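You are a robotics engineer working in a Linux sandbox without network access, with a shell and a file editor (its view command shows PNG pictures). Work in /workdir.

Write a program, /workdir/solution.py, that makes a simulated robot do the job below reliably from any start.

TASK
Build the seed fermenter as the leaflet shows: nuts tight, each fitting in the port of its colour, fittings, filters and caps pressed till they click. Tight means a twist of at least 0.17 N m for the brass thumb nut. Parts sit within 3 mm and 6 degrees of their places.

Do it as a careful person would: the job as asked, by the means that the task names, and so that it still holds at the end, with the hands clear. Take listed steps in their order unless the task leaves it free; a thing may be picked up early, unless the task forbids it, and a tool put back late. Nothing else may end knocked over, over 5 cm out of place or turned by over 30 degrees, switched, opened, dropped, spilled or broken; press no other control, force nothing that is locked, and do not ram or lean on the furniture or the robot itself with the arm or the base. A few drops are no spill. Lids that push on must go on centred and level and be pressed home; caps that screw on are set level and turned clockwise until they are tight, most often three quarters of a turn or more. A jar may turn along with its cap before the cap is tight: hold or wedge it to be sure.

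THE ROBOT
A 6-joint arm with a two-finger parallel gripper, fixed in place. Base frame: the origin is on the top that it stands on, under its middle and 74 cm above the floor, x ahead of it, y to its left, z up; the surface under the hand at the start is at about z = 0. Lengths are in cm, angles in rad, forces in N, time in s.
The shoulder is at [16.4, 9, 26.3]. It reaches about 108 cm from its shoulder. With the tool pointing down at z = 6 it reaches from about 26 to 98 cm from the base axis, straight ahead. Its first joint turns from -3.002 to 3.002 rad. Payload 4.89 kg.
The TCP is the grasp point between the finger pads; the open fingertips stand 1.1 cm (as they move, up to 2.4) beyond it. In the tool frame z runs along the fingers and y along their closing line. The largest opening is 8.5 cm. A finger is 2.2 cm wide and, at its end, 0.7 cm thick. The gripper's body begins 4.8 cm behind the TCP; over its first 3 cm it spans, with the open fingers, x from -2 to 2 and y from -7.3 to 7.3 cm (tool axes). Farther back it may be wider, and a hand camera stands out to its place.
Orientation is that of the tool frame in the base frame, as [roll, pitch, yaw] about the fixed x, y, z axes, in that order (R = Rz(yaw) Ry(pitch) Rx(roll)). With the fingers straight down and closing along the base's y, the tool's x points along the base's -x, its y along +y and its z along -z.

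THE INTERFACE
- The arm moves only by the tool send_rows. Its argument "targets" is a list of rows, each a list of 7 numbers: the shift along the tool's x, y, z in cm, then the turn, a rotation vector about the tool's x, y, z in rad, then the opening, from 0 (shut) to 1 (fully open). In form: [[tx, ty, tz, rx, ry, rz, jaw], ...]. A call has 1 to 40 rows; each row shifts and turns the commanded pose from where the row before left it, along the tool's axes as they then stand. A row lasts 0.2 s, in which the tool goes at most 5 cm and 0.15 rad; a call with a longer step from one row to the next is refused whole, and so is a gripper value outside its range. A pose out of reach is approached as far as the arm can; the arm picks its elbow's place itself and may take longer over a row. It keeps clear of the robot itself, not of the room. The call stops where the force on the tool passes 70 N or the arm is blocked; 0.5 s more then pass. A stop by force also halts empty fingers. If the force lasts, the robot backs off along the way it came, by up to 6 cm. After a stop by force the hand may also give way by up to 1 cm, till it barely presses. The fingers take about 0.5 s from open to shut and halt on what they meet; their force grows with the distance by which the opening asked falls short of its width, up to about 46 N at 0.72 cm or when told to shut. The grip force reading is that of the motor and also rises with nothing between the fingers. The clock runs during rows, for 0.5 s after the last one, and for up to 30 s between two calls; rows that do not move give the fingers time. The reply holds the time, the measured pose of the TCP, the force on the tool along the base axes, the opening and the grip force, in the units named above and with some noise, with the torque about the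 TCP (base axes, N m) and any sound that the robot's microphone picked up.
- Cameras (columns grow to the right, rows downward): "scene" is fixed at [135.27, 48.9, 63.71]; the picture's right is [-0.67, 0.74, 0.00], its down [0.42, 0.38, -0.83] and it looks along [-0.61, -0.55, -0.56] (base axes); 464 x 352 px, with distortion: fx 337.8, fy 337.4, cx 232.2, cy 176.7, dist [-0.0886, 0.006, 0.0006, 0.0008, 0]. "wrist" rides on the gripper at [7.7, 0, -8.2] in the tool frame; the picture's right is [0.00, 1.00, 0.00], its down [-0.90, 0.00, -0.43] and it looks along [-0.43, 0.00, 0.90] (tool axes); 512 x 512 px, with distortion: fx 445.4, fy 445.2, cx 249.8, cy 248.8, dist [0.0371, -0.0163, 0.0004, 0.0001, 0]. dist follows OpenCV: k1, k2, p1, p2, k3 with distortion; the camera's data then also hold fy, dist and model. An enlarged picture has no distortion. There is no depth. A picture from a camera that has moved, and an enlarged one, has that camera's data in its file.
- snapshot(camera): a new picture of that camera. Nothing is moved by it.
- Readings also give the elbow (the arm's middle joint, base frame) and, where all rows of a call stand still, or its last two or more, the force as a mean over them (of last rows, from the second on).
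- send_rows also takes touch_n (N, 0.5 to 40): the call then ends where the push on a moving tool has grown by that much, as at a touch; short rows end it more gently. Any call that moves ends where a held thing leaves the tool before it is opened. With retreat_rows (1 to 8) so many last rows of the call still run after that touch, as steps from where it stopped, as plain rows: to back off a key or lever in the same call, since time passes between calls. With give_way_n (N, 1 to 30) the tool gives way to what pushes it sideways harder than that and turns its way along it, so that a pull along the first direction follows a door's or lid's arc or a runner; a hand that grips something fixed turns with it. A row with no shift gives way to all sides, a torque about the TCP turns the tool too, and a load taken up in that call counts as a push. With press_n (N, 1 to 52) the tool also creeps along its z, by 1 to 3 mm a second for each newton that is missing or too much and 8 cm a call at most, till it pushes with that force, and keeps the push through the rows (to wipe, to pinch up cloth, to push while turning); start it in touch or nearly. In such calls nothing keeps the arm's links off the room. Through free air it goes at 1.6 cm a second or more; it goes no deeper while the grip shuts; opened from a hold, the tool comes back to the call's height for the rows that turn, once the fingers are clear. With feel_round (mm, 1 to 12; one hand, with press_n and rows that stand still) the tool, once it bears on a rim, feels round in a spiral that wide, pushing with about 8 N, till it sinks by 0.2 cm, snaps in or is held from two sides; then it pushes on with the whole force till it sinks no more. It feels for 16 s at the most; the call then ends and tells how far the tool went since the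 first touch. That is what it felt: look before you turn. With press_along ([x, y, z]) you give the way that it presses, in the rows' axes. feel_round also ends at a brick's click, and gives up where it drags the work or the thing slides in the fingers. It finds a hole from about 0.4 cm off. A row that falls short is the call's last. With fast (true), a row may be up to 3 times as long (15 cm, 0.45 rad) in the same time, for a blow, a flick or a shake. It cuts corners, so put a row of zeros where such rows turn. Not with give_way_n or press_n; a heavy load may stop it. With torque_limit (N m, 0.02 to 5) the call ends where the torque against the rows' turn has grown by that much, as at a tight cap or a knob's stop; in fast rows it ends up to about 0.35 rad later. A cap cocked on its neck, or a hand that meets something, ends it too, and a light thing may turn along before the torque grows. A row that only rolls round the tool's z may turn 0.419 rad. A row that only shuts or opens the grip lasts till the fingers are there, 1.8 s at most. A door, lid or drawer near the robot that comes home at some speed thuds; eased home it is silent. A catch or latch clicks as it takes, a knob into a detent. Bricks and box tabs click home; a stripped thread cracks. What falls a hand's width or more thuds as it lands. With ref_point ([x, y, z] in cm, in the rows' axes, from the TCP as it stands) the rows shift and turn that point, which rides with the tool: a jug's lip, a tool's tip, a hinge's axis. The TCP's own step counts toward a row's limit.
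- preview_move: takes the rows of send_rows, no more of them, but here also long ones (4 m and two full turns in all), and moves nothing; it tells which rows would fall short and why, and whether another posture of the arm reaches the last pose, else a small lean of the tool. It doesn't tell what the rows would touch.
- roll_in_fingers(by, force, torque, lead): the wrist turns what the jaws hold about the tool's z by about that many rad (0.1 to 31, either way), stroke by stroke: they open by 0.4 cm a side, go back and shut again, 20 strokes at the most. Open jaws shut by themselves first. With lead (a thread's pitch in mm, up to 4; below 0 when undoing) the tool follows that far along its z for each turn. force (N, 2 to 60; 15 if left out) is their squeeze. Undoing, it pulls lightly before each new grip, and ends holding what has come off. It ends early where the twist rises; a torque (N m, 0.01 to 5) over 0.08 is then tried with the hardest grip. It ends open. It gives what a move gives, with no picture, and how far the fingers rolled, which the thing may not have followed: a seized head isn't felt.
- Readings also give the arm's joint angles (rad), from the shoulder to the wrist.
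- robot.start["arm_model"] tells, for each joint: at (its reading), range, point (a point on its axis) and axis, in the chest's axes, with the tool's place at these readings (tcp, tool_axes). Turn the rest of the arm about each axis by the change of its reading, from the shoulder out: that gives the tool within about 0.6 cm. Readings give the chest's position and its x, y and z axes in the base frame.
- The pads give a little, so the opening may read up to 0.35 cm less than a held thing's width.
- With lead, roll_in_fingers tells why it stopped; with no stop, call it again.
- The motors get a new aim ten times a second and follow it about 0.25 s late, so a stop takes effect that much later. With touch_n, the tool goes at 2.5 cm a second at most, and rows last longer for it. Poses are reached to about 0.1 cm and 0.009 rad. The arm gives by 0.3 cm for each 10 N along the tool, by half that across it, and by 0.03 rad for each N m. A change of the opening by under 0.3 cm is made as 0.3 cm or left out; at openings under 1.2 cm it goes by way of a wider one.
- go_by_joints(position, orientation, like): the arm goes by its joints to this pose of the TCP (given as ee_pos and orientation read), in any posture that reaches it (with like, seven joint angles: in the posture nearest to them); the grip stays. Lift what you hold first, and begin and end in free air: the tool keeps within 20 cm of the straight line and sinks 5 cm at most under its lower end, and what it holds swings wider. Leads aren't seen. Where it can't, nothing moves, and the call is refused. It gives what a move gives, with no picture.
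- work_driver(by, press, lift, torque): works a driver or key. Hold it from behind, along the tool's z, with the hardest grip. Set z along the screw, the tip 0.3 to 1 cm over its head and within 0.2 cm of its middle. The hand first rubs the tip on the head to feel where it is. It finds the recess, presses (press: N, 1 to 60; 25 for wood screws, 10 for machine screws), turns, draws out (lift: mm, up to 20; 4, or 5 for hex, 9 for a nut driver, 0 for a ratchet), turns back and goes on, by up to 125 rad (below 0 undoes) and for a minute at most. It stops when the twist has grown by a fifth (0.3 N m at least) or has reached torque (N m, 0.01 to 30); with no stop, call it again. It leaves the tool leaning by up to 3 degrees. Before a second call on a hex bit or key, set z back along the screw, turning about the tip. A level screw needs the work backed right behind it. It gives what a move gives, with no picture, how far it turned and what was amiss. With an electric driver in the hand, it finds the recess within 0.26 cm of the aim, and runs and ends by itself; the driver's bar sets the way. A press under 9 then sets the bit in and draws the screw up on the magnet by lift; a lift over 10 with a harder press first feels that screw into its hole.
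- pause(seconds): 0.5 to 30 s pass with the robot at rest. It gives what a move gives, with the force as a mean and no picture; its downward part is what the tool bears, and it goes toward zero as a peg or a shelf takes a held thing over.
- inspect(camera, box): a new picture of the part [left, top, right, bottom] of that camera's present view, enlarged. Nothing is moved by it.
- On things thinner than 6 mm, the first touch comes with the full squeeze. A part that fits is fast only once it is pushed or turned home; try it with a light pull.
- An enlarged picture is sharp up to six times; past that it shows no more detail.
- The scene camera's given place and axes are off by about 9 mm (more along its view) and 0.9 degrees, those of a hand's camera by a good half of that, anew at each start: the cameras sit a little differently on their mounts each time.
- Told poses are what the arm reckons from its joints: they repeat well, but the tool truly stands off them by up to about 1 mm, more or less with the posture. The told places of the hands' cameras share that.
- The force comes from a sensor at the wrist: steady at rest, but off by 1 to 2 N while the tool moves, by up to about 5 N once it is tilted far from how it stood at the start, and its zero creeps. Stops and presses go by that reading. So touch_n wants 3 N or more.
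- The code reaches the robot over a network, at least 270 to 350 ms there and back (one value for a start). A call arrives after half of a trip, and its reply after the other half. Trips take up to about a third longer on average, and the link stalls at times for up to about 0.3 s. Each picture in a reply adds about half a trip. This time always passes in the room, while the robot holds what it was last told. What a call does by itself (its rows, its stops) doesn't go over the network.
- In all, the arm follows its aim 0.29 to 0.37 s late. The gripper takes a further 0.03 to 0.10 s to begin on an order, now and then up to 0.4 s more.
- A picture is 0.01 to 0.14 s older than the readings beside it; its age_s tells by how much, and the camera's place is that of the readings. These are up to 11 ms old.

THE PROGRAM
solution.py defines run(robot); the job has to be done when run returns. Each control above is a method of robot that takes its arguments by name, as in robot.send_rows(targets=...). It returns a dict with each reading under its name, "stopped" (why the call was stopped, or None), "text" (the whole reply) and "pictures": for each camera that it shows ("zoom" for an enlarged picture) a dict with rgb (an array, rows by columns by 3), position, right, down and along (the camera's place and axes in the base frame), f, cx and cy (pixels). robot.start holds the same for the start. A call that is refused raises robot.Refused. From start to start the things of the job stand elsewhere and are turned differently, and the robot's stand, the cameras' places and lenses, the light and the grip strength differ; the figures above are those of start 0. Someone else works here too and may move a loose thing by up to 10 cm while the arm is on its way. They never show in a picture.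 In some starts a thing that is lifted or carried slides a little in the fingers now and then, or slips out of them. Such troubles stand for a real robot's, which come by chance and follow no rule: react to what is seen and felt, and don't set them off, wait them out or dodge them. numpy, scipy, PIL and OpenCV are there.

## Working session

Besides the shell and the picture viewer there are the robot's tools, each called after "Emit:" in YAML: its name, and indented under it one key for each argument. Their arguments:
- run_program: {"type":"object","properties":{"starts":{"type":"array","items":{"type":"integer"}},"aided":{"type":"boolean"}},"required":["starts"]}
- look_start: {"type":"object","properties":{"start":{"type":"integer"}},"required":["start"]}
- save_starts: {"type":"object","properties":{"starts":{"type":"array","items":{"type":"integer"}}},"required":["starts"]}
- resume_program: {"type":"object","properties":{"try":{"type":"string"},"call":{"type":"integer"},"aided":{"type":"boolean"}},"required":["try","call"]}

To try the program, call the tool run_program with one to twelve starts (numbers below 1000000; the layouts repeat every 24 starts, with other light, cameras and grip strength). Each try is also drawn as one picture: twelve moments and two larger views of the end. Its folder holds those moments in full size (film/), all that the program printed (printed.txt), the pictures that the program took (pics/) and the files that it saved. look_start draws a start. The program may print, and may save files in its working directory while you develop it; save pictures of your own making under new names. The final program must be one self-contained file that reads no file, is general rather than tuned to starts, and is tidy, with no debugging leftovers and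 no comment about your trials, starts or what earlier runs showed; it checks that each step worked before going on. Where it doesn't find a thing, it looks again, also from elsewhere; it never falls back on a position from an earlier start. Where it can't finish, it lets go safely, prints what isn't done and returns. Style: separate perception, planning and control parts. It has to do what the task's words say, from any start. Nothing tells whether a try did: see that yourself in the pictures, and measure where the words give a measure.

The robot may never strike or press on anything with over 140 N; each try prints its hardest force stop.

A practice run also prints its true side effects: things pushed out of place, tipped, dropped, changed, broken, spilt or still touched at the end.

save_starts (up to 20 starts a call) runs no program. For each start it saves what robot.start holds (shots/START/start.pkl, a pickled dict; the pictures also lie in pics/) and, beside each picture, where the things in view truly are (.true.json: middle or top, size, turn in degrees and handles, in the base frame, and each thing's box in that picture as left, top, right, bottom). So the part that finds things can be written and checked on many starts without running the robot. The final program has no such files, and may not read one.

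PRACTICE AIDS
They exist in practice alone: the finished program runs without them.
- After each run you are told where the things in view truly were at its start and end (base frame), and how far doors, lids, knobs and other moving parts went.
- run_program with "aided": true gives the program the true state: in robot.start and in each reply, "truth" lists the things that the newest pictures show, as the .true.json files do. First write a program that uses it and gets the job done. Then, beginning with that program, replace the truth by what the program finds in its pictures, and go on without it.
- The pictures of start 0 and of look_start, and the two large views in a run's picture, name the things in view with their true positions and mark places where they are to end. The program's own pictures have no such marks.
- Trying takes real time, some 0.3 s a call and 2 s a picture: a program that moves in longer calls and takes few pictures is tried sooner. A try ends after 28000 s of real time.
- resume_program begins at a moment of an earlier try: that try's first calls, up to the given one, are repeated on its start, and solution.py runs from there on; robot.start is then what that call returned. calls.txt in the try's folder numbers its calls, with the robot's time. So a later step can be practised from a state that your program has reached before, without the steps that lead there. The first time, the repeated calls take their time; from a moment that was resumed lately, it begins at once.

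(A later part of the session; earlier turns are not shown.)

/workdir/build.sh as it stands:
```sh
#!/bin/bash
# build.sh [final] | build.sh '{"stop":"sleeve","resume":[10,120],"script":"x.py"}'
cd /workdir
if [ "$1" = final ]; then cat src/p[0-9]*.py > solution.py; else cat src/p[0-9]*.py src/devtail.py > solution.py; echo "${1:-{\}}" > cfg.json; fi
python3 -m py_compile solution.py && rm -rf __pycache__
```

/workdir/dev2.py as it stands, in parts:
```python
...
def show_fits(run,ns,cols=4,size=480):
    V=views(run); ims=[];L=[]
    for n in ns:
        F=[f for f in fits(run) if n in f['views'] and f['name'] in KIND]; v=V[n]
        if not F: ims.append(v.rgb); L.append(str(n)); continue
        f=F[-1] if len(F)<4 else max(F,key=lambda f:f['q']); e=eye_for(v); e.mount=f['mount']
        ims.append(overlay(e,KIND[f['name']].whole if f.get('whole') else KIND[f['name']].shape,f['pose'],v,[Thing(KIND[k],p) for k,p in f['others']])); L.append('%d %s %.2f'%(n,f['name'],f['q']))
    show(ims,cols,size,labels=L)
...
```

```bash
cd /workdir && cat src/p5_job.py src/devtail.py
```

```text
# ------------------------------------------------------------------------------------------------
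# The job
# ------------------------------------------------------------------------------------------------

STATIONS = [((73, -1), 0.0, 0.3), ((99, 0), 0.0, 0.3), ((52, -1), 0.0, 0.25), ((48, -20), -1.57, 0.2),
            ((45, 8), -1.57, 0.1), ((80, 10), -1.57, 0.1), ((104, 8), 0.0, 0.4), ((104, -10), 0.0, 0.4),
            ((72, -12), -1.57, 0.3), ((32, 0), 3.14, 0.2), ((60, 6), 1.57, 0.2)]
CALIBRATION_VIEWS = [(PLATE, 24, 2.7, 0.1), (PLATE, 34, 1.5, 0.3), (PLATE, 24, 0.0, 0.5), (PLATE, 36, 0.0, 0.1),
                     (PLATE, 24, -1.5, 0.4), (PLATE, 32, -2.7, 0.1),
                     (VESSEL, 32, -2.1, 0.44), (VESSEL, 36, 0.0, 0.44), (VESSEL, 32, 2.1, 0.44)]
GOOD_FIT = 0.35


@dataclass
class Seat:
    """Where a part belongs: a pose in its holder's frame, and how far above that the two first meet."""
    holder: Thing
    local: np.ndarray
    entry: float

    @property
    def pose(self):
        return self.holder.pose @ self.local


class Workshop:
    """Keeps track of where the things are, and takes the hand to them."""

    def __init__(self, robot):
        self.arm = Arm(robot)
        self.eye = Eye(robot, self.arm)
        self.things = [Thing(kind) for kind in (*ALL_PARTS, RACK)]
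        self.planner = Planner(Linkage(robot.start), self.things)
        self.load = None

    def thing(self, kind):
        return next(thing for thing in self.things if thing.kind is kind)

    def near(self, thing, reach=12):
        """The other things that may hide this one."""
        return [other for other in self.things if other is not thing and other.pose is not None
                and norm((other.pose - thing.pose)[:2, 3]) < reach + other.kind.radius]

    def travel(self, goal):
        """Goes to the pose by a clear way."""
        for _ in range(3):
            path = self.planner.route(self.arm.pose, goal, self.arm.opening, self.load)
            stopped = self.arm.follow(path)
            if stopped:
                raise Trouble(f'the arm was stopped on its way: {stopped}')
            if norm((self.arm.pose - goal)[:3, 3]) < 0.5 and norm(turn_between(self.arm.pose, goal)) < 0.03:
                return
        raise Trouble('the arm does not get there')

    def face(self, point, distance, yaw, slant):
        self.travel(self.planner.viewpoint(point, distance, yaw, slant, self.arm.opening, self.load))

    def look_at(self, thing, margin=0.8):
        kind = thing.kind
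        return self.eye.look(thing.middle, np.hypot(kind.radius, (kind.top - max(kind.bottom, 0)) / 3) + margin)

    def colour_share(self, thing, view):
        return self.eye.colour_share(view, thing.pose, thing.kind.patch, thing.kind.colour, self.near(thing))

    def identify(self, kind, position):
        """Looks closely at the place. Returns a thing of this kind as it best fits there, and how well it does."""
        thing = Thing(kind, upright(position))
        view, others = self.look_at(thing, 1.0 + 0.25 * kind.radius), self.near(thing)
        span, spread = 0.6 + 0.25 * kind.radius, (3, 3, 0.3, 0.003, 0.003, 0.3 * bool(kind.period))
        fits = [self.eye.fit(kind.shape, upright(position, yaw), [view], spread, (span, span, 0, 0, 0, 0.2), others)
                for yaw in ((0, 0.35, 0.7) if kind is PLATE else (0,))]
        pose, quality = max(fits, key=lambda fit: fit[1])
        if kind.period:
            pose = self.eye.orient(kind, pose, view, others)
            pose, quality = self.eye.fit(kind.shape, pose, [view], spread, (0.3, 0.3, 0, 0, 0, 0.05), others)
        thing.pose = self.eye.stood_up(pose, view, position[2])
        return thing, quality * min(self.eye.colour_share(view, pose, kind.patch, kind.colour, others) / 0.45, 1)

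    def is_explained(self, view, point):
        """Whether the top of a thing that is already known lies on the line of sight through the point."""
        eye = self.eye.camera(view)[:3, 3]
        for thing in self.things:
            if thing.pose is not None and thing.kind is not RACK:
                face = apply(thing.pose, thing.kind.patch[2] * UP)
                if norm(eye + (point - eye) * (face - eye)[2] / (point - eye)[2] - face) < 0.85 * thing.kind.radius + 0.3:
                    return True
        return False

    def rack_slots(self):
        """Notes where the rack stands, from the fittings in it, and returns the places where more may hang."""
        hanging = np.array([thing.pose[:3, 3] for thing in self.things
                            if thing.kind.rest and thing.pose is not None and not thing.mounted])
        if len(hanging) < 2:
            return []
        along = unit(np.linalg.svd(hanging[:, :2] - hanging[:, :2].mean(0))[2][0])
        steps = (hanging[:, :2] - hanging[0, :2]) @ along
        middle = hanging[0] + np.r_[along, 0] * (steps.min() + steps.max()) / 2
        if len(hanging) == len(PORT_FITTINGS) + 1:
            self.thing(RACK).pose = upright(middle * [1, 1, 0], np.arctan2(along[1], along[0]))
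        slots = [hanging[0] + np.r_[along, 0] * step * RACK_PITCH for step in range(-6, 7)]
        return sorted(slots, key=lambda slot: norm(slot - middle))[:len(PORT_FITTINGS) + 3]

    def survey(self, wanted):
        """Looks over the bench, from one place after another, till the wanted things are found."""
        stations = [(thing.pose[:2, 3], yaw, 0.25) for thing in wanted[:1] if thing.pose is not None
                    for yaw in (0.0, -1.57)] + STATIONS
        for thing in wanted:
            thing.pose = None
        for (x, y), yaw, slant in stations:
            self.face(np.array([x, y, 0.0]), 46, yaw, slant)
            view = self.eye.look()
            self.eye.note_bench(view)
            for thing in wanted:
                if thing.pose is None:
                    self.search_view(view, thing)
            if all(thing.pose is not None for thing in wanted):
                self.rack_slots()
                return
        raise Trouble('not found: ' + ', '.join(thing.kind.name for thing in wanted if thing.pose is None))

    def search_view(self, view, thing):
        kind, eye = thing.kind, self.eye
        places = self.rack_slots() if kind.rest else []
        places = [place for place in places if eye.colour_share(view, upright(place), kind.patch, kind.colour) > 0.15] \
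            if places else [place for _, place in eye.spot(view, kind, 12)]
        places = [place for place in places if eye.sees(view, place, kind.radius)
                  and not self.is_explained(view, place + kind.patch[2] * UP)]
        for place in places[:3]:
            found, quality = self.identify(kind, place)
            if quality > GOOD_FIT + 0.1 and not self.is_explained(view, apply(found.pose, kind.patch[2] * UP)):
                thing.pose = found.pose
                return

    def calibrate(self):
        """Finds the two large parts, and from them how the camera sits on the hand and where the bench is."""
        plate, vessel = self.thing(PLATE), self.thing(VESSEL)
        self.survey([vessel, plate])
        views = {PLATE: [], VESSEL: []}
        for kind, distance, yaw, slant in CALIBRATION_VIEWS:
            self.face(self.thing(kind).middle, distance, yaw, slant)
            views[kind].append(self.look_at(self.thing(kind), 1.5))
        (plate.pose, vessel.pose), quality = self.eye.calibrate([(plate, views[PLATE]), (vessel, views[VESSEL])])
        if quality < GOOD_FIT:
            raise Trouble('the camera could not be calibrated')
        self.eye.bench = (plate.pose[2, 3] + vessel.pose[2, 3]) / 2
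        return self.read_ports(views[PLATE])

    def read_ports(self, views):
        """The port of each fitting, by the colours round the ports."""
        plate = self.thing(PLATE)
        shares = [[sum(self.eye.colour_share(view, plate.pose @ frame((x, y, 0)), (0.8, 1.17, PLATE_THICKNESS), kind.colour)
                       for view in views) for x, y in PORTS] for kind in PORT_FITTINGS]
        return {PORT_FITTINGS[row]: PORTS[column] for row, column in zip(*linear_sum_assignment(shares, maximize=True))}

    def remeasure(self, thing, views, span=0.0, height=0.1):
        """Fits a standing thing anew: to the newest view alone, which must show it, and then to all."""
        kind, others = thing.kind, self.near(thing)
        spread = (2, 2, height, 0, 0, 0.2 * bool(kind.period))
        pose, quality = self.eye.fit(kind.shape, thing.pose, views[-1:], spread,
                                     (span, span, 0, 0, 0, 0.1) if span else None, others)
        if quality < GOOD_FIT:
            raise Missing(thing)
        if len(views) > 1:
            pose, _ = self.eye.fit(kind.shape, pose, views, spread, None, others)
        change = pose @ inverse(thing.pose)
        for other in self.things:
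            if other is thing or thing.mounted and other.mounted:
                other.pose = change @ other.pose

    def measure_load(self):
        """Fits the held thing, which may have slid in the fingers."""
        thing, held = self.load
        kind, shape = thing.kind, thing.kind.whole or thing.kind.shape
        thing.pose = self.arm.pose @ held
        view = self.eye.look(apply(thing.pose, (kind.bottom + kind.top) / 2 * UP),
                             np.hypot(kind.radius, (kind.top - kind.bottom) / 3) + 0.6)
        axes, pivot = view.tool[:3, :3], apply(view.tool, (0, 0, 1.5))
        spread = (0.1, 0.03, 0.1, 0.003, 0.03, 0.02 * bool(kind.period))
        pose, quality = self.eye.fit(shape, view.tool @ held, [view], spread, None, (), axes, pivot)
        if quality < GOOD_FIT + 0.15:
            spread = (1, 0.05, 1, 0.005, 0.3, 0.05 * bool(kind.period))
            other = self.eye.fit(shape, view.tool @ held, [view], spread, (0.6, 0, 0.6, 0, 0.2, 0), (), axes, pivot)
            pose, quality = max((pose, quality), other, key=lambda fit: fit[1])
        if quality < GOOD_FIT - 0.1:
            raise Trouble(f'the {kind.name} is not seen in the hand')
        thing.pose, self.load = pose, (thing, inverse(view.tool) @ pose)


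class Builder:
    """Puts the parts in their places, in the leaflet's order."""

    def __init__(self, robot):
        self.robot = robot
        self.shop = Workshop(robot)
        self.arm, self.eye, self.planner = self.shop.arm, self.shop.eye, self.shop.planner
        self.ports = None

    def steps(self):
        """The leaflet: (part, its seat, what makes it fast)."""
        thing = self.shop.thing
        vessel, plate = thing(VESSEL), thing(PLATE)

        def on(holder, height, entry, x=0.0, y=0.0):
            return Seat(holder, frame((x, y, height)), entry)

        steps = [(thing(kind), on(vessel, height, SPINDLE_TOP - height), self.slide_down)
                 for kind, height in ((TURBINE, COLLAR), (SLEEVE, COLLAR + 2.4), (IMPELLER, COLLAR + 4.4))]
        steps += [(thing(SPINDLE_CAP), on(vessel, COLLAR + 6.8, 0.8), self.click_in),
                  (thing(SEAL), on(vessel, RIM - 0.6, 0.6), self.lay_down),
                  (plate, on(vessel, POST_TOP, STUD_TOP - POST_TOP), self.lay_down)]
        nuts = [other for other in self.shop.things if other.kind is NUT]
        steps += [(nut, on(plate, PLATE_THICKNESS, 1.1, *stud), self.screw_down) for nut, stud in zip(nuts, STUDS)]
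        steps += [(thing(kind), on(plate, PLATE_THICKNESS, -kind.bottom, *self.ports[kind]), self.click_in)
                  for kind in PORT_FITTINGS]
        steps += [(thing(CONDENSER), on(plate, BOSS_TOP, 1.2), self.click_in)]
        steps += [(thing(kind), on(thing(holder), holder.top - 1.03, 1.03), self.click_in)
                  for kind, holder in ((SAMPLE_CAP, SAMPLE_PIPE), (INLET_FILTER, SPARGER), (EXHAUST_FILTER, CONDENSER))]
        return steps

    def choose_grasp(self, thing, seat):
        """The tool's pose in the part's frame, and the turn of the part on its seat, that suit both ends best."""
        kind = thing.kind
        lowest = 0.0 if seat.entry < 3 or kind.rest else seat.entry - 3.8
        roll = self.planner.linkage.solve(self.arm.pose, strict=False)[5]
        choice = self.planner.grasp(thing, seat.pose, (max(lowest, 0), lowest + 1.5, seat.entry + HOVER), roll)
        if choice is None:
            raise Trouble(f'there is no way to take the {kind.name}')
        return choice

    def pick(self, thing, grasp):
        shop, arm, kind = self.shop, self.arm, thing.kind
        arm.grip(kind.width + 2 * PLAY)
        shop.travel(moved(thing.pose @ grasp, APPROACH * UP))
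        views = [shop.look_at(thing, 1.2)]
        shop.remeasure(thing, views, 1.0)
        arm.settle(moved(thing.pose @ grasp, (kind.top - kind.grip + 0.6) * UP))
        if arm.follow([thing.pose @ grasp], 0.4, touch_n=6):
            raise Trouble(f'the fingers met something at the {kind.name}')
        views.append(shop.look_at(thing, 0.5))
        shop.remeasure(thing, views, 0.3, 0.3)
        arm.grip(0)
        if abs(arm.opening - kind.width + 0.15) > 0.4:
            raise Trouble(f'the {kind.name} is not in the fingers')
        shop.load = thing, inverse(views[-1].tool) @ thing.pose
        arm.shift((1.5 - kind.bottom if kind.rest else 2.5) * UP, 1.0)
        shop.measure_load()

    def tool_over(self, seat, height):
        """The tool's pose that holds the load this high over the seat."""
        return seat.pose @ frame(height * UP) @ inverse(self.shop.load[1])

    def measure_holder(self, seat):
        shop = self.shop
        base = shop.thing(PLATE) if shop.thing(PLATE).mounted else shop.thing(VESSEL)
        mouth = apply(seat.pose, (seat.entry + shop.load[0].kind.bottom) * UP)
        shop.remeasure(base, [self.eye.look(mouth - UP, 3), self.eye.look()], 1.0)

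    def line_up(self, seat):
        """Brings the load over the seat, till the pictures show the two in line."""
        shop, arm = self.shop, self.arm
        thing = shop.load[0]
        hover = self.tool_over(seat, seat.entry + HOVER)
        shop.travel(moved(hover, hover[:3, 0] * 8) if thing.kind is PLATE else hover)
        shop.measure_load()
        self.measure_holder(seat)
        if thing.kind is PLATE:
            arm.follow([self.tool_over(seat, seat.entry + HOVER)])
        for _ in range(3):
            arm.settle(self.tool_over(seat, seat.entry + 0.6))
            shop.measure_load()
            error = inverse(seat.pose) @ thing.pose
            if norm(apply(error, thing.kind.bottom * UP)[:2]) < 0.07 and norm(lean_of(error)) < 0.012:
                break

    def height_over(self, seat):
        return (inverse(seat.pose) @ self.arm.pose @ self.shop.load[1])[2, 3]

    def lower(self, seat, height, stride, touch):
        return self.arm.follow([self.tool_over(seat, height)], stride, touch_n=touch)

    def let_go(self, seat):
        thing, held = self.shop.load
        self.arm.grip(thing.kind.width + 0.8)
        self.shop.load, thing.pose, thing.mounted = None, seat.pose, True
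        self.arm.shift((max(seat.entry, thing.kind.top) + 1.5 if not thing.kind.rest else 5) * UP, 1.5)

    def slide_down(self, seat):
        thing = self.shop.load[0]
        heights = np.arange(seat.entry - 1, -0.1, -0.2)
        clear = [self.planner.room_over(self.tool_over(seat, height), [0], thing.kind.width + 0.8, self.on_spindle()) > 0.3
                 for height in heights]
        lowest = heights[np.argmin(clear + [False]) - 1]
        self.lower(seat, seat.entry - 0.8, 0.2, 7)
        self.lower(seat, lowest, 0.4, 8)
        self.let_go(seat)

    def on_spindle(self):
        return [self.shop.thing(kind) for kind in (TURBINE, SLEEVE, IMPELLER)]

    def lay_down(self, seat):
        self.lower(seat, -0.3, 0.15, 4)
        self.let_go(seat)

    def click_in(self, seat):
        arm = self.arm
        if seat.entry > 3:
            self.lower(seat, seat.entry - 1, 0.2, 8)
            self.lower(seat, 1.5, 0.4, 10)
        self.lower(seat, 0, 0.15, 6)
        for _ in range(14):
            if arm.heard('snap', 'click') or arm.reply['force'][2] > 42:
                break
            arm.shift(-0.15 * UP, 0.06, touch_n=40)
        self.shop.measure_load()
        arm.shift(GIVE * max(arm.reply['force'][2], 0) * UP)
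        self.let_go(seat)

    def screw_down(self, seat):
        self.lower(seat, 0, 0.15, 4)
        self.let_go(seat)

    def fit_part(self, thing, seat, make_fast):
        grasp, spin = self.choose_grasp(thing, seat)
        seat = Seat(seat.holder, seat.local @ upright((0, 0, 0), spin), seat.entry)
        self.pick(thing, grasp)
        self.line_up(seat)
        make_fast(seat)

    def prepare(self):
        self.arm.grip(FULL_OPENING)
        self.ports = self.shop.calibrate()
        self.shop.thing(VESSEL).mounted = True
        self.shop.survey([thing for thing in self.shop.things if thing.pose is None and thing.kind is not RACK])

    def build(self):
        if self.ports is None:
            self.prepare()
        for thing, seat, make_fast in self.steps():
            for _ in range(3):
                if not thing.mounted:
                    try:
                        self.fit_part(thing, seat, make_fast)
                    except Missing as missing:
                        self.arm.shift(APPROACH * UP)
                        self.arm.grip(FULL_OPENING)
                        self.shop.survey([missing.thing])


def run(robot):
    Builder(robot).build()


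# ================= DEV ONLY =================
import pickle, time, json, os, glob, traceback
np.set_printoptions(suppress=True, linewidth=200, precision=3)
LOG = open('log.txt', 'a')
DEV = dict(calls=0, views=[], fits=[], t0=time.time(), job=None)
CFG = json.load(open('/workdir/cfg.json'))
def log(*a): print(f"[{DEV['calls']}|{time.time() - DEV['t0']:.0f}]", *a, file=LOG, flush=True)
def p6(T): return np.r_[T[:3, 3], np.degrees(lean_of(T)[:2]), np.degrees(yaw_of(T))]
def d6(a, b): return np.r_[(b - a)[:3, 3], np.degrees(turn_between(a, b))]
def shape_name(s): return next((k.name for k in ALL_PARTS if s in (k.shape, k.whole)), '?')
class Spy:
    def __init__(s, robot): s.robot, s.start, s.Refused = robot, robot.start, robot.Refused
    def __getattr__(s, name):
        def call(**kw):
            r = getattr(s.robot, name)(**kw); DEV['calls'] += 1
            if name not in ('inspect', 'snapshot'):
                opts = {k: v for k, v in kw.items() if k != 'targets'}
                rows = np.array(kw.get('targets', [[0] * 7]))
                extra = [l for l in r['text'].split('\n') if l.split(':')[0] not in ('t', 'ee_pos', 'orientation', 'force', 'ft_torque', 'opening', 'grip_force', 'joint angles', 'elbow', 'chest position', 'chest axes', 'mean force', "joints allow a turn about the tool's z of") and l.strip()]
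                if opts or extra or r['stopped'] or CFG.get('all'):
                    log('   ', name, len(rows), rows[:, :3].sum(0), opts, '-> z %.2f' % r['ee_pos'][2], 'F', r.get('mean force', r['force']), 'T', r['ft_torque'], 'o', r['opening'], 'g', r['grip_force'], (r['stopped'] or '')[:70], [e for e in extra if not e.startswith('stopped')] or '')
            return r
        return call
def patch(cls, name):
    old = getattr(cls, name)
    def deco(f):
        setattr(cls, name, lambda *a, **k: f(old, *a, **k))
    return deco
@patch(Eye, 'look')
def _(old, s, *a, **k):
    v = old(s, *a, **k); v.n = DEV['calls']
    pickle.dump(dict(rgb=v.rgb, opening=v.opening, focal=v.focal, centre=v.centre, size=v.size, tool=v.tool, n=v.n, mount=s.mount, bench_colour=s.bench_colour, bench=s.bench), open('views.pkl', 'ab'))
    return v
@patch(Eye, 'fit')
def _(old, s, shape, pose, views, spread, spans=None, others=(), *a, **k):
    P, q = old(s, shape, pose, views, spread, spans, others, *a, **k)
    pickle.dump(dict(name=shape_name(shape), whole=any(k.whole is shape for k in ALL_PARTS), start=pose, pose=P, q=q, views=[v.n for v in views], others=[(o.kind.name, o.pose) for o in others], mount=s.mount), open('fits.pkl', 'ab'))
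    if not DEV.get('quiet'): log('    fit', shape_name(shape), [v.n for v in views], 'q %.2f' % q, 'd', d6(pose, P), 'at', p6(P))
    return P, q
@patch(Workshop, 'identify')
def _(old, s, kind, position, *a):
    DEV['quiet'] = True; t, q = old(s, kind, position, *a); DEV['quiet'] = False
    log('  identify', kind.name, position, '->', p6(t.pose), 'q %.2f' % q); return t, q
@patch(Eye, 'calibrate')
def _(old, s, *a):
    DEV['quiet'] = True; poses, q = old(s, *a); DEV['quiet'] = False
    log('  calibrate', d6(np.eye(4), inverse(MOUNT) @ s.mount), [p6(p) for p in poses], 'q %.2f' % q); return poses, q
@patch(Builder, 'choose_grasp')
def _(old, s, thing, *a):
    t = time.time(); r = old(s, thing, *a); T = thing.pose @ r[0]
    log('  grasp', thing.kind.name, 'yaw %.0f tilt %.0f spin %.0f' % (np.degrees(np.arctan2(-T[0, 1], T[1, 1])), np.degrees(np.arccos(min(1, -T[2, 2]))), np.degrees(r[1])), '%.1fs' % (time.time() - t)); return r
@patch(Trouble, '__init__')
def _(old, s, *a): old(s, *a); log('!! TROUBLE', *a)
class Halt(BaseException): pass
def checkpoint(job, tag):
    sh = job.shop
    st = dict(things=[{k: v for k, v in vars(t).items() if k != 'kind'} for t in sh.things], eye={k: v for k, v in vars(job.eye).items() if k not in ('robot', 'arm')},
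              arm={k: v for k, v in vars(job.arm).items() if k not in ('robot', 'reply')}, ports={k.name: v for k, v in job.ports.items()},
              load=sh.load and (sh.things.index(sh.load[0]), sh.load[1]), start=DEV['start'], tag=tag)
    pickle.dump(st, open('ck%04d.pkl' % DEV['calls'], 'wb')); log('== CHECKPOINT', tag, 'real %.0fs' % (time.time() - DEV['t0']), 't', job.arm.reply['t'])
@patch(Builder, 'fit_part')
def _(old, s, thing, *a):
    checkpoint(s, thing.kind.name)
    if CFG.get('stop') == thing.kind.name: raise Halt()
    return old(s, thing, *a)
@patch(Builder, '__init__')
def _(old, s, robot):
    st = DEV.get('state')
    if st: now, robot.start = robot.start, st['start']
    old(s, robot); DEV['job'] = s
    if st:
        for t, d in zip(s.shop.things, st['things']): vars(t).update(d)
        vars(s.eye).update(st['eye']); s.arm.reply = now; vars(s.arm).update(st['arm'])
        s.ports = {k: st['ports'][k.name] for k in PORT_FITTINGS}
        s.shop.load = st['load'] and (s.shop.things[st['load'][0]], st['load'][1])
_run = run
def run(robot):
    robot = Spy(robot); DEV['start'] = robot.start
    if robot.start['t'] > 0:
        run_no, call = CFG['resume']
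        DEV['state'] = pickle.load(open(glob.glob('/workdir/runs/%03d_*' % run_no)[0] + '/ck%04d.pkl' % call, 'rb')); DEV['start'] = DEV['state']['start']; DEV['calls'] = call
    try:
        if CFG.get('script'):
            job = Builder(robot); exec(open('/workdir/' + CFG['script']).read(), globals(), dict(job=job, robot=robot)) if False else exec(open('/workdir/' + CFG['script']).read(), {**globals(), 'job': job, 'robot': robot})
        else: _run(robot)
    except Halt: log('halted')
    except Exception: log(''.join(l for l in traceback.format_exc().splitlines(True) if '^^' not in l and 'old' not in l)[-700:]); print('EXC')
    log('END real %.0fs' % (time.time() - DEV['t0']))
```

```bash
cd /workdir && cat lg.sh dev2.py ed.py && ./build.sh '{"stop":"thumb nut","resume":[14,191]}' && ls runs
```

```text
#!/bin/bash
# lg.sh [run number|""] [grep pattern] : compact log
cd /workdir; d=$( [ -n "$1" ] && ls -d runs/$(printf %03d $1)_* || ls -d runs/* | tail -1 )
grep -E "${2:-.}" $d/log.txt | sed -E 's/ +/ /g; s/\[ /[/g; s/ \]/]/g' | cut -c1-${W:-230}
import pickle,glob,time,os,sys,json
import numpy as np,cv2
np.set_printoptions(suppress=True,linewidth=200,precision=3)
for f in sorted(glob.glob('/workdir/src/p[0-9]*.py')): exec(compile(open(f).read(),f,'exec'))
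def last(k=1): return sorted(glob.glob('/workdir/runs/*'))[-k]
def rundir(run=None): return last() if run is None else glob.glob('/workdir/runs/%03d_*'%run)[0] if isinstance(run,int) else run
def load(run=None): return pickle.load(open(rundir(run)+'/shots.pkl','rb'))
def show(ims,cols=4,size=400,out='/workdir/v/a.png',labels=None):
    rows=(len(ims)+cols-1)//cols
    M=np.zeros((rows*size,cols*size,3),np.uint8)
    for k,i in enumerate(ims):
        if isinstance(i,dict): i=i['rgb']
        if hasattr(i,'rgb'): i=i.rgb
        s=size/max(i.shape[:2]); i=cv2.resize(np.ascontiguousarray(i),None,fx=s,fy=s,interpolation=cv2.INTER_AREA if s<1 else cv2.INTER_CUBIC)[:size,:size].copy()
        if labels: cv2.putText(i,str(labels[k]),(3,14),0,0.45,(255,255,0),1)
        M[k//cols*size:k//cols*size+i.shape[0],k%cols*size:k%cols*size+i.shape[1]]=i
    cv2.imwrite(out,M[...,::-1])
def overlay(eye,shape,pose,view,others=()):
    s=Sight(view,shape,lambda x:np.linalg.inv(eye.camera(view))@pose,eye.veil(view,others))
    im=cv2.resize(view.rgb,None,fx=2,fy=2,interpolation=cv2.INTER_CUBIC)
    if s.linearise(np.zeros(1)):
        o,w=s.offsets(0.02)
        for u,o,w,sc in zip(s.at,o,w,s.scale):
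            cv2.circle(im,tuple(np.round((u*2+0.5)*8).astype(int)),20,(0,255,0) if w>0.3 and abs(o)<max(1.3/sc,0.02) else (255,0,255),-1,cv2.LINE_AA,3)
    return im
def _all(path):
    out=[]
    with open(path,'rb') as f:
        while True:
            try: out.append(pickle.load(f))
            except EOFError: return out
def views(run=None):
    V={}
    for d in _all(rundir(run)+'/views.pkl'):
        v=View.__new__(View); vars(v).update(d); v.tensors={}; V[v.n]=v
    return V
def fits(run=None): return _all(rundir(run)+'/fits.pkl')
KIND={k.name:k for k in (*ALL_PARTS,RACK)}
def eye_for(v):
    e=Eye.__new__(Eye); e.mount=v.mount; e.bench=v.bench; e.bench_colour=v.bench_colour; return e
def show_fits(run,ns,cols=4,size=480):
    V=views(run); ims=[];L=[]
    for n in ns:
        F=[f for f in fits(run) if n in f['views'] and f['name'] in KIND]; v=V[n]
        if not F: ims.append(v.rgb); L.append(str(n)); continue
        f=F[-1] if len(F)<4 else max(F,key=lambda f:f['q']); e=eye_for(v); e.mount=f['mount']
        ims.append(overlay(e,KIND[f['name']].whole if f.get('whole') else KIND[f['name']].shape,f['pose'],v,[Thing(KIND[k],p) for k,p in f['others']])); L.append('%d %s %.2f'%(n,f['name'],f['q']))
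    show(ims,cols,size,labels=L)
def job_at(run,call):
    st=pickle.load(open(rundir(run)+'/ck%04d.pkl'%call,'rb'))
    class R: start=st['start']
    s=Builder(R)
    for t, d in zip(s.shop.things, st['things']): vars(t).update(d)
    vars(s.eye).update(st['eye']); vars(s.arm).update(st['arm'])
    s.ports = {k: st['ports'][k.name] for k in PORT_FITTINGS}
    s.shop.load = st['load'] and (s.shop.things[st['load'][0]], st['load'][1])
    return s
def sub(path, old, new, count=1):
    path='/workdir/src/'+path; s=open(path).read()
    assert old in s, (path, old[:60])
    open(path,'w').write(s.replace(old,new) if count==0 else s.replace(old,new,count))
def between(path, a, b, new):
    """replace from the start of a up to (not including) b"""
    path='/workdir/src/'+path; s=open(path).read()
    i=s.index(a); j=s.index(b,i+1) if b else len(s)
    open(path,'w').write(s[:i]+new+s[j:])
002_start1
003_start0
004_start0
005_start0
006_start0
007_start0
008_start0
009_start0
010_start0
011_start0
012_start0
013_start0
014_start0
015_start0
```

Emit:
resume_program:
  try: "014_start0"
  call: 191

```text
start 0: the program ran to its end; ended at 378 s after 59 calls; force stops 0; side effects: none; picture: runs/016_start0/film.png
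truly, at the start (base frame, cm): fermenter vessel middle [72.0, -1.3, 7.5], turned 172.0 degrees; steel turbine middle [92.5, 2.4, 1.2], turned 173.0 degrees; white spacer sleeve middle [85.9, 1.9, 1.0], turned -148.0 degrees; teal impeller middle [97.8, 8.9, 1.2], turned 157.0 degrees; red seal ring middle [110.8, -2.2, 0.6], turned -161.0 degrees; beige head plate middle [93.1, -10.7, 1.7], turned -179.0 degrees; purple spindle cap middle [97.9, 0.1, 0.7], turned -149.0 degrees; brass thumb nut middle [63.8, 12.2, 0.9], turned -179.0 degrees; brass thumb nut middle [50.7, -6.5, 0.9], turned -173.0 degrees; brass thumb nut middle [41.4, -2.5, 0.9], turned -144.0 degrees; red acidity probe middle [39.3, -18.7, 7.1], turned 169.0 degrees; blue oxygen probe middle [56.6, -22.0, 7.1], turned 169.0 degrees; yellow temperature sensor middle [43.6, -19.5, 7.0], turned 169.0 degrees; green air sparger middle [34.9, -17.9, 7.5], turned 169.0 degrees; orange sample pipe middle [52.2, -21.2, 7.0], turned 169.0 degrees; black blanking bung middle [60.9, -22.8, 9.8], turned 169.0 degrees
truly, at the end (base frame, cm): fermenter vessel middle [72.0, -1.3, 7.5], turned 172.0 degrees; steel turbine middle [92.0, 3.7, 1.2], turned -142.0 degrees; white spacer sleeve middle [85.9, 1.9, 1.0], turned -148.0 degrees; teal impeller middle [97.8, 8.9, 1.2], turned 157.0 degrees; red seal ring middle [71.9, -1.3, 12.2], turned -171.0 degrees; beige head plate middle [92.7, -16.7, 1.7], turned 101.0 degrees; purple spindle cap middle [72.0, -1.3, 11.6], turned -155.0 degrees; brass thumb nut middle [63.8, 12.2, 0.9], turned -179.0 degrees; brass thumb nut middle [50.7, -6.5, 0.9], turned -173.0 degrees; brass thumb nut middle [41.4, -2.5, 0.9], turned -144.0 degrees; red acidity probe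 middle [39.3, -18.7, 7.1], turned 169.0 degrees; blue oxygen probe middle [56.6, -22.0, 7.1], turned 169.0 degrees; yellow temperature sensor middle [43.6, -19.5, 7.0], turned 169.0 degrees; green air sparger middle [34.9, -17.9, 7.5], turned 169.0 degrees; orange sample pipe middle [52.2, -21.2, 7.0], turned 169.0 degrees; black blanking bung middle [60.9, -22.8, 9.8], turned 169.0 degrees
EXC
```

```bash
cd /workdir && ./lg.sh 16
```

```text
[191|45] == CHECKPOINT seal ring real 45s t 270.1
[191|46] grasp seal ring yaw -155 tilt 37 spin -180 1.6s
[194|51] fit seal ring [194] q 0.80 d [-0.022 0.046 0.01 0. 0. 0.] at [110.917 -2.344 0.043 0. 0. 0.]
[196|53] send_rows 4 [-0.91 -0.01 1.24] {'touch_n': 6} -> z 3.00 F [-0.5, -1.0, 2.2] T [-0.02, 0.15, 0.0] o 2.36 g 0.1 
[197|53] fit seal ring [197] q 0.78 d [-0.005 -0.043 0.041 0. 0. 0.] at [110.912 -2.387 0.084 0. 0. 0.]
[197|53] fit seal ring [194, 197] q 0.73 d [0.005 0.038 -0.044 0. 0. 0.] at [110.917 -2.349 0.04 0. 0. 0.]
[200|57] fit seal ring [200] q 0.70 d [-0.083 -0.046 0.008 0.019 -0.08 -0.012] at [110.816 -2.387 2.546 -0.054 0.088 -0.015]
[202|64] fit seal ring [202] q 0.75 d [-0.011 -0.006 -0.005 0.02 -0.071 -0.001] at [71.967 -1.418 15.167 0.065 -0.157 -7.908]
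[204|65] fit vessel [204] q 0.41 d [-0.017 0.001 -0.013 0. 0. -0.011] at [72.061 -1.458 0.071 0. 0. 172.185]
[204|65] fit vessel [203, 204] q 0.46 d [0.003 -0.003 -0.01 0. 0. -0.035] at [72.064 -1.461 0.062 0. 0. 172.15]
[206|68] fit seal ring [206] q 0.76 d [-0.006 -0.001 -0.011 0.043 -0.132 0.001] at [72.121 -1.43 12.711 -0.342 0.338 -7.904]
[207|72] send_rows 10 [-0.92 0.01 1.14] {'touch_n': 4} -> z 14.54 F [0.6, -0.4, 3.2] T [-0.08, 0.31, 0.0] o 1.04 g 45.8 stopped in row 10: the force on the tool changed by as much as was ask 
[209|74] == CHECKPOINT head plate real 74s t 302.0
[209|74] grasp head plate yaw -164 tilt 0 spin 0 0.3s
[212|77] fit head plate [212] q 0.89 d [-0.032 0.018 0.019 0. 0. -0.01] at [93.174 -9.901 0.04 0. 0. -179.413]
[214|79] send_rows 6 [-0.02 -0.01 2.36] {'touch_n': 6} -> z 4.15 F [0.8, -0.7, 0.3] T [0.11, 0.13, 0.02] o 3.4 g 0.1 
[215|80] fit head plate [215] q 0.92 d [0.009 0.003 0.013 0. 0. 0.001] at [93.183 -9.897 0.053 0. 0. -179.412]
[215|80] fit head plate [212, 215] q 0.91 d [-0.003 -0.001 -0.003 0. 0. -0.001] at [93.18 -9.899 0.05 0. 0. -179.413]
[218|84] fit head plate [218] q 0.88 d [0.002 0.009 -0.01 0.032 -0.092 0.007] at [93.17 -9.911 2.552 -0.017 0.087 -179.416]
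[220|87] fit head plate [220] q 0.90 d [-0. 0.001 0. 0.014 -0.045 0.008] at [79.971 -0.43 17.922 0.355 0.334 172.129]
[222|89] fit vessel [222] q 0.00 d [0. 0. 0. 0. 0. 0.] at [72.064 -1.461 0.062 0. 0. 172.15]
[222|89] !! TROUBLE the vessel is not where it was
[250|123] !! TROUBLE not found: vessel
[250|123] shop.remeasure(base, [self.eye.look(mouth - UP, 3), self.eye.look()], 1.0)
 File "solution.py", line 1146, in remeasure
 raise Missing(thing)
<run_path>.Missing: the vessel is not where it was
During handling of the above exception, another exception occurred:
Traceback (most recent call last):
 File "solution.py", line 1421, in run
 else: _run(robot)
 File "solution.py", line 1334, in run
 Builder(robot).build()
 File "solution.py", line 1330, in build
 self.shop.survey([missing.thing])
 File "solution.py", line 1103, in survey
 raise Trouble('not found: ' + ', '.join(thing.kind.name for thing in wanted if thing.pose is None))
<run_path>.Trouble: not found: vessel
[250|123] END real 123s
```

View /workdir/runs/016_start0/film.png

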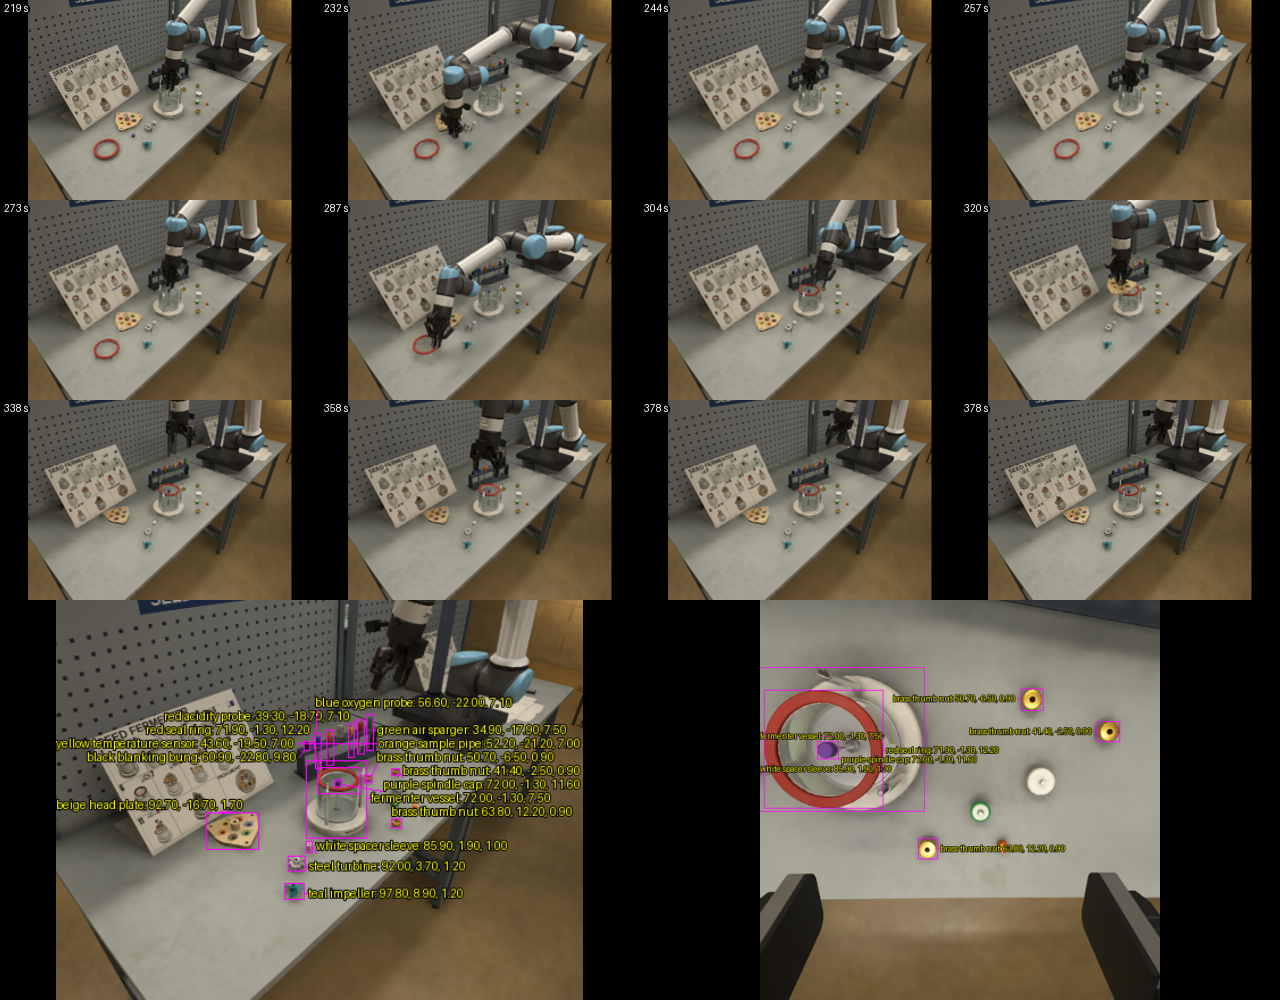

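```bash
cd /workdir && ls runs/014_start0 runs/012_start0 runs/016_start0; wc -l runs/01[1-6]*/calls.txt; for r in 011 012 014 016; do echo == $r; sed -n '72,82p;108,112p' runs/${r}_start0/calls.txt | cut -c1-150; done
```

```text
runs/012_start0:
calls.txt
ck0074.pkl
ck0085.pkl
ck0110.pkl
ck0135.pkl
ck0160.pkl
ck0185.pkl
film
film.png
fits.pkl
log.txt
pics
printed.txt
solution.py
views.pkl

runs/014_start0:
calls.txt
ck0160.pkl
ck0191.pkl
film
film.png
fits.pkl
log.txt
pics
printed.txt
solution.py
views.pkl

runs/016_start0:
calls.txt
ck0191.pkl
ck0209.pkl
film
film.png
fits.pkl
log.txt
pics
printed.txt
solution.py
views.pkl
   81 runs/011_start0/calls.txt
  185 runs/012_start0/calls.txt
  148 runs/013_start0/calls.txt
  191 runs/014_start0/calls.txt
  195 runs/015_start0/calls.txt
  250 runs/016_start0/calls.txt
 1050 total
== 011
72 101.3 s send_rows
73 101.6 s inspect
74 102.1 s inspect
75 104.2 s send_rows
76 107.2 s send_rows
77 107.5 s inspect
78 109.1 s send_rows
79 110.9 s send_rows
80 111.2 s inspect
81 113.0 s send_rows
== 012
72 101.3 s send_rows
73 101.6 s inspect
74 102.1 s inspect
75 104.2 s send_rows
76 107.1 s send_rows
77 107.5 s inspect
78 109.3 s send_rows
79 111.0 s send_rows
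80 111.2 s inspect
81 112.8 s send_rows
82 114.7 s send_rows
108 150.1 s send_rows
109 151.7 s send_rows
110 154.1 s send_rows
111 155.6 s send_rows
112 158.2 s send_rows
== 014
72 101.3 s send_rows
73 101.6 s inspect
74 102.1 s inspect
75 104.2 s send_rows
76 107.1 s send_rows
77 107.5 s inspect
78 109.3 s send_rows
79 111.0 s send_rows
80 111.2 s inspect
81 112.8 s send_rows
82 114.7 s send_rows
108 148.6 s send_rows
109 150.2 s send_rows
110 152.6 s send_rows
111 154.3 s send_rows
112 156.9 s send_rows
== 016
72 101.3 s send_rows
73 101.6 s inspect
74 102.1 s inspect
75 104.2 s send_rows
76 107.1 s send_rows
77 107.5 s inspect
78 109.3 s send_rows
79 111.0 s send_rows
80 111.2 s inspect
81 112.8 s send_rows
82 114.7 s send_rows
108 148.6 s send_rows
109 150.2 s send_rows
110 152.6 s send_rows
111 154.3 s send_rows
112 156.9 s send_rows
```

View /workdir/runs/014_start0/film.png

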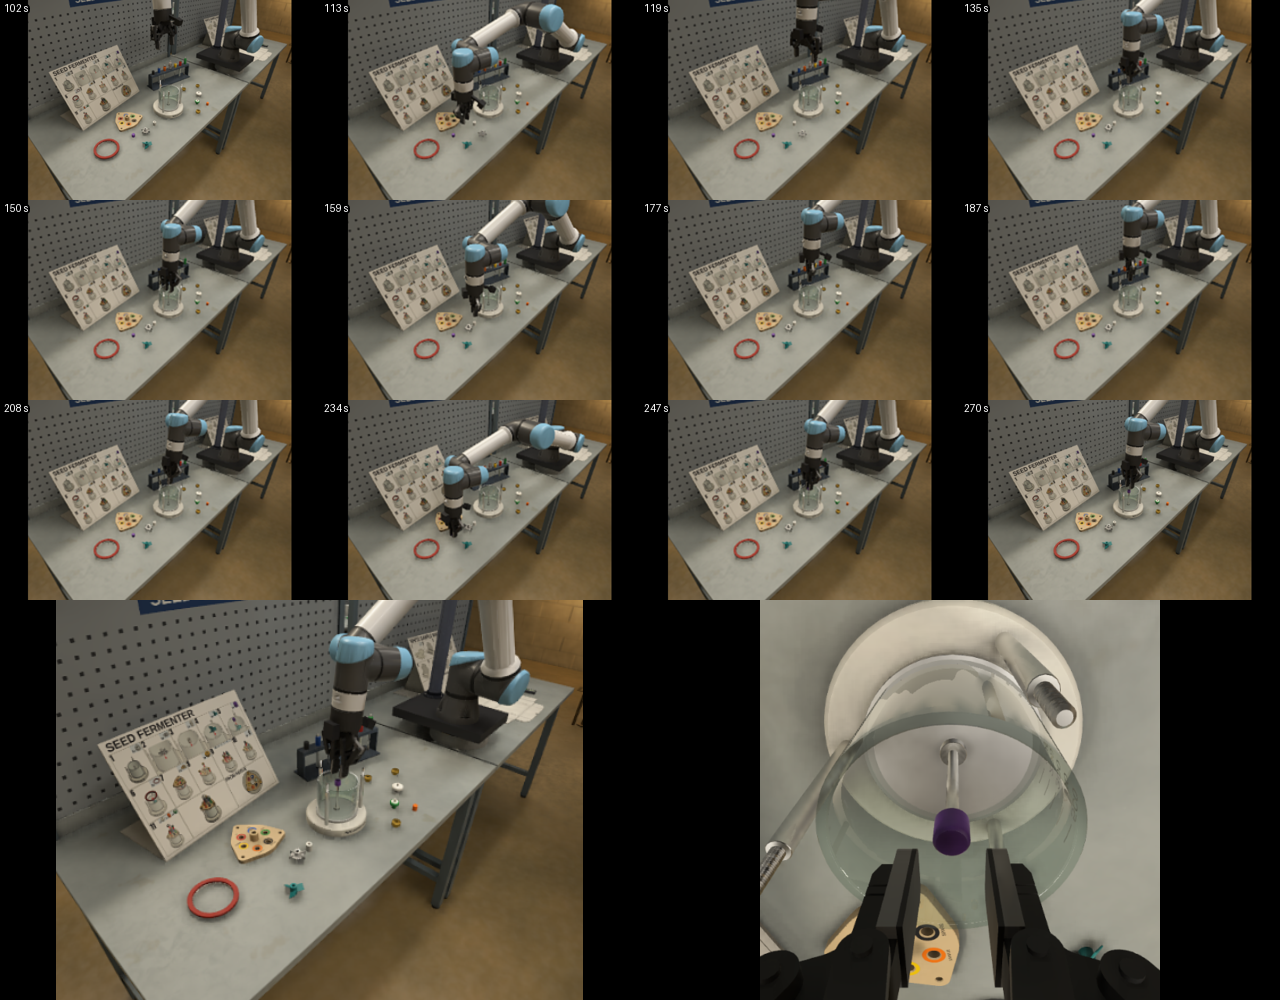

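```bash
cd /workdir && python3 -c "
from dev2 import *
show_fits(16,[200,204,206,215,218,220,221,222],4,400)"
```

```text
(no output)
```

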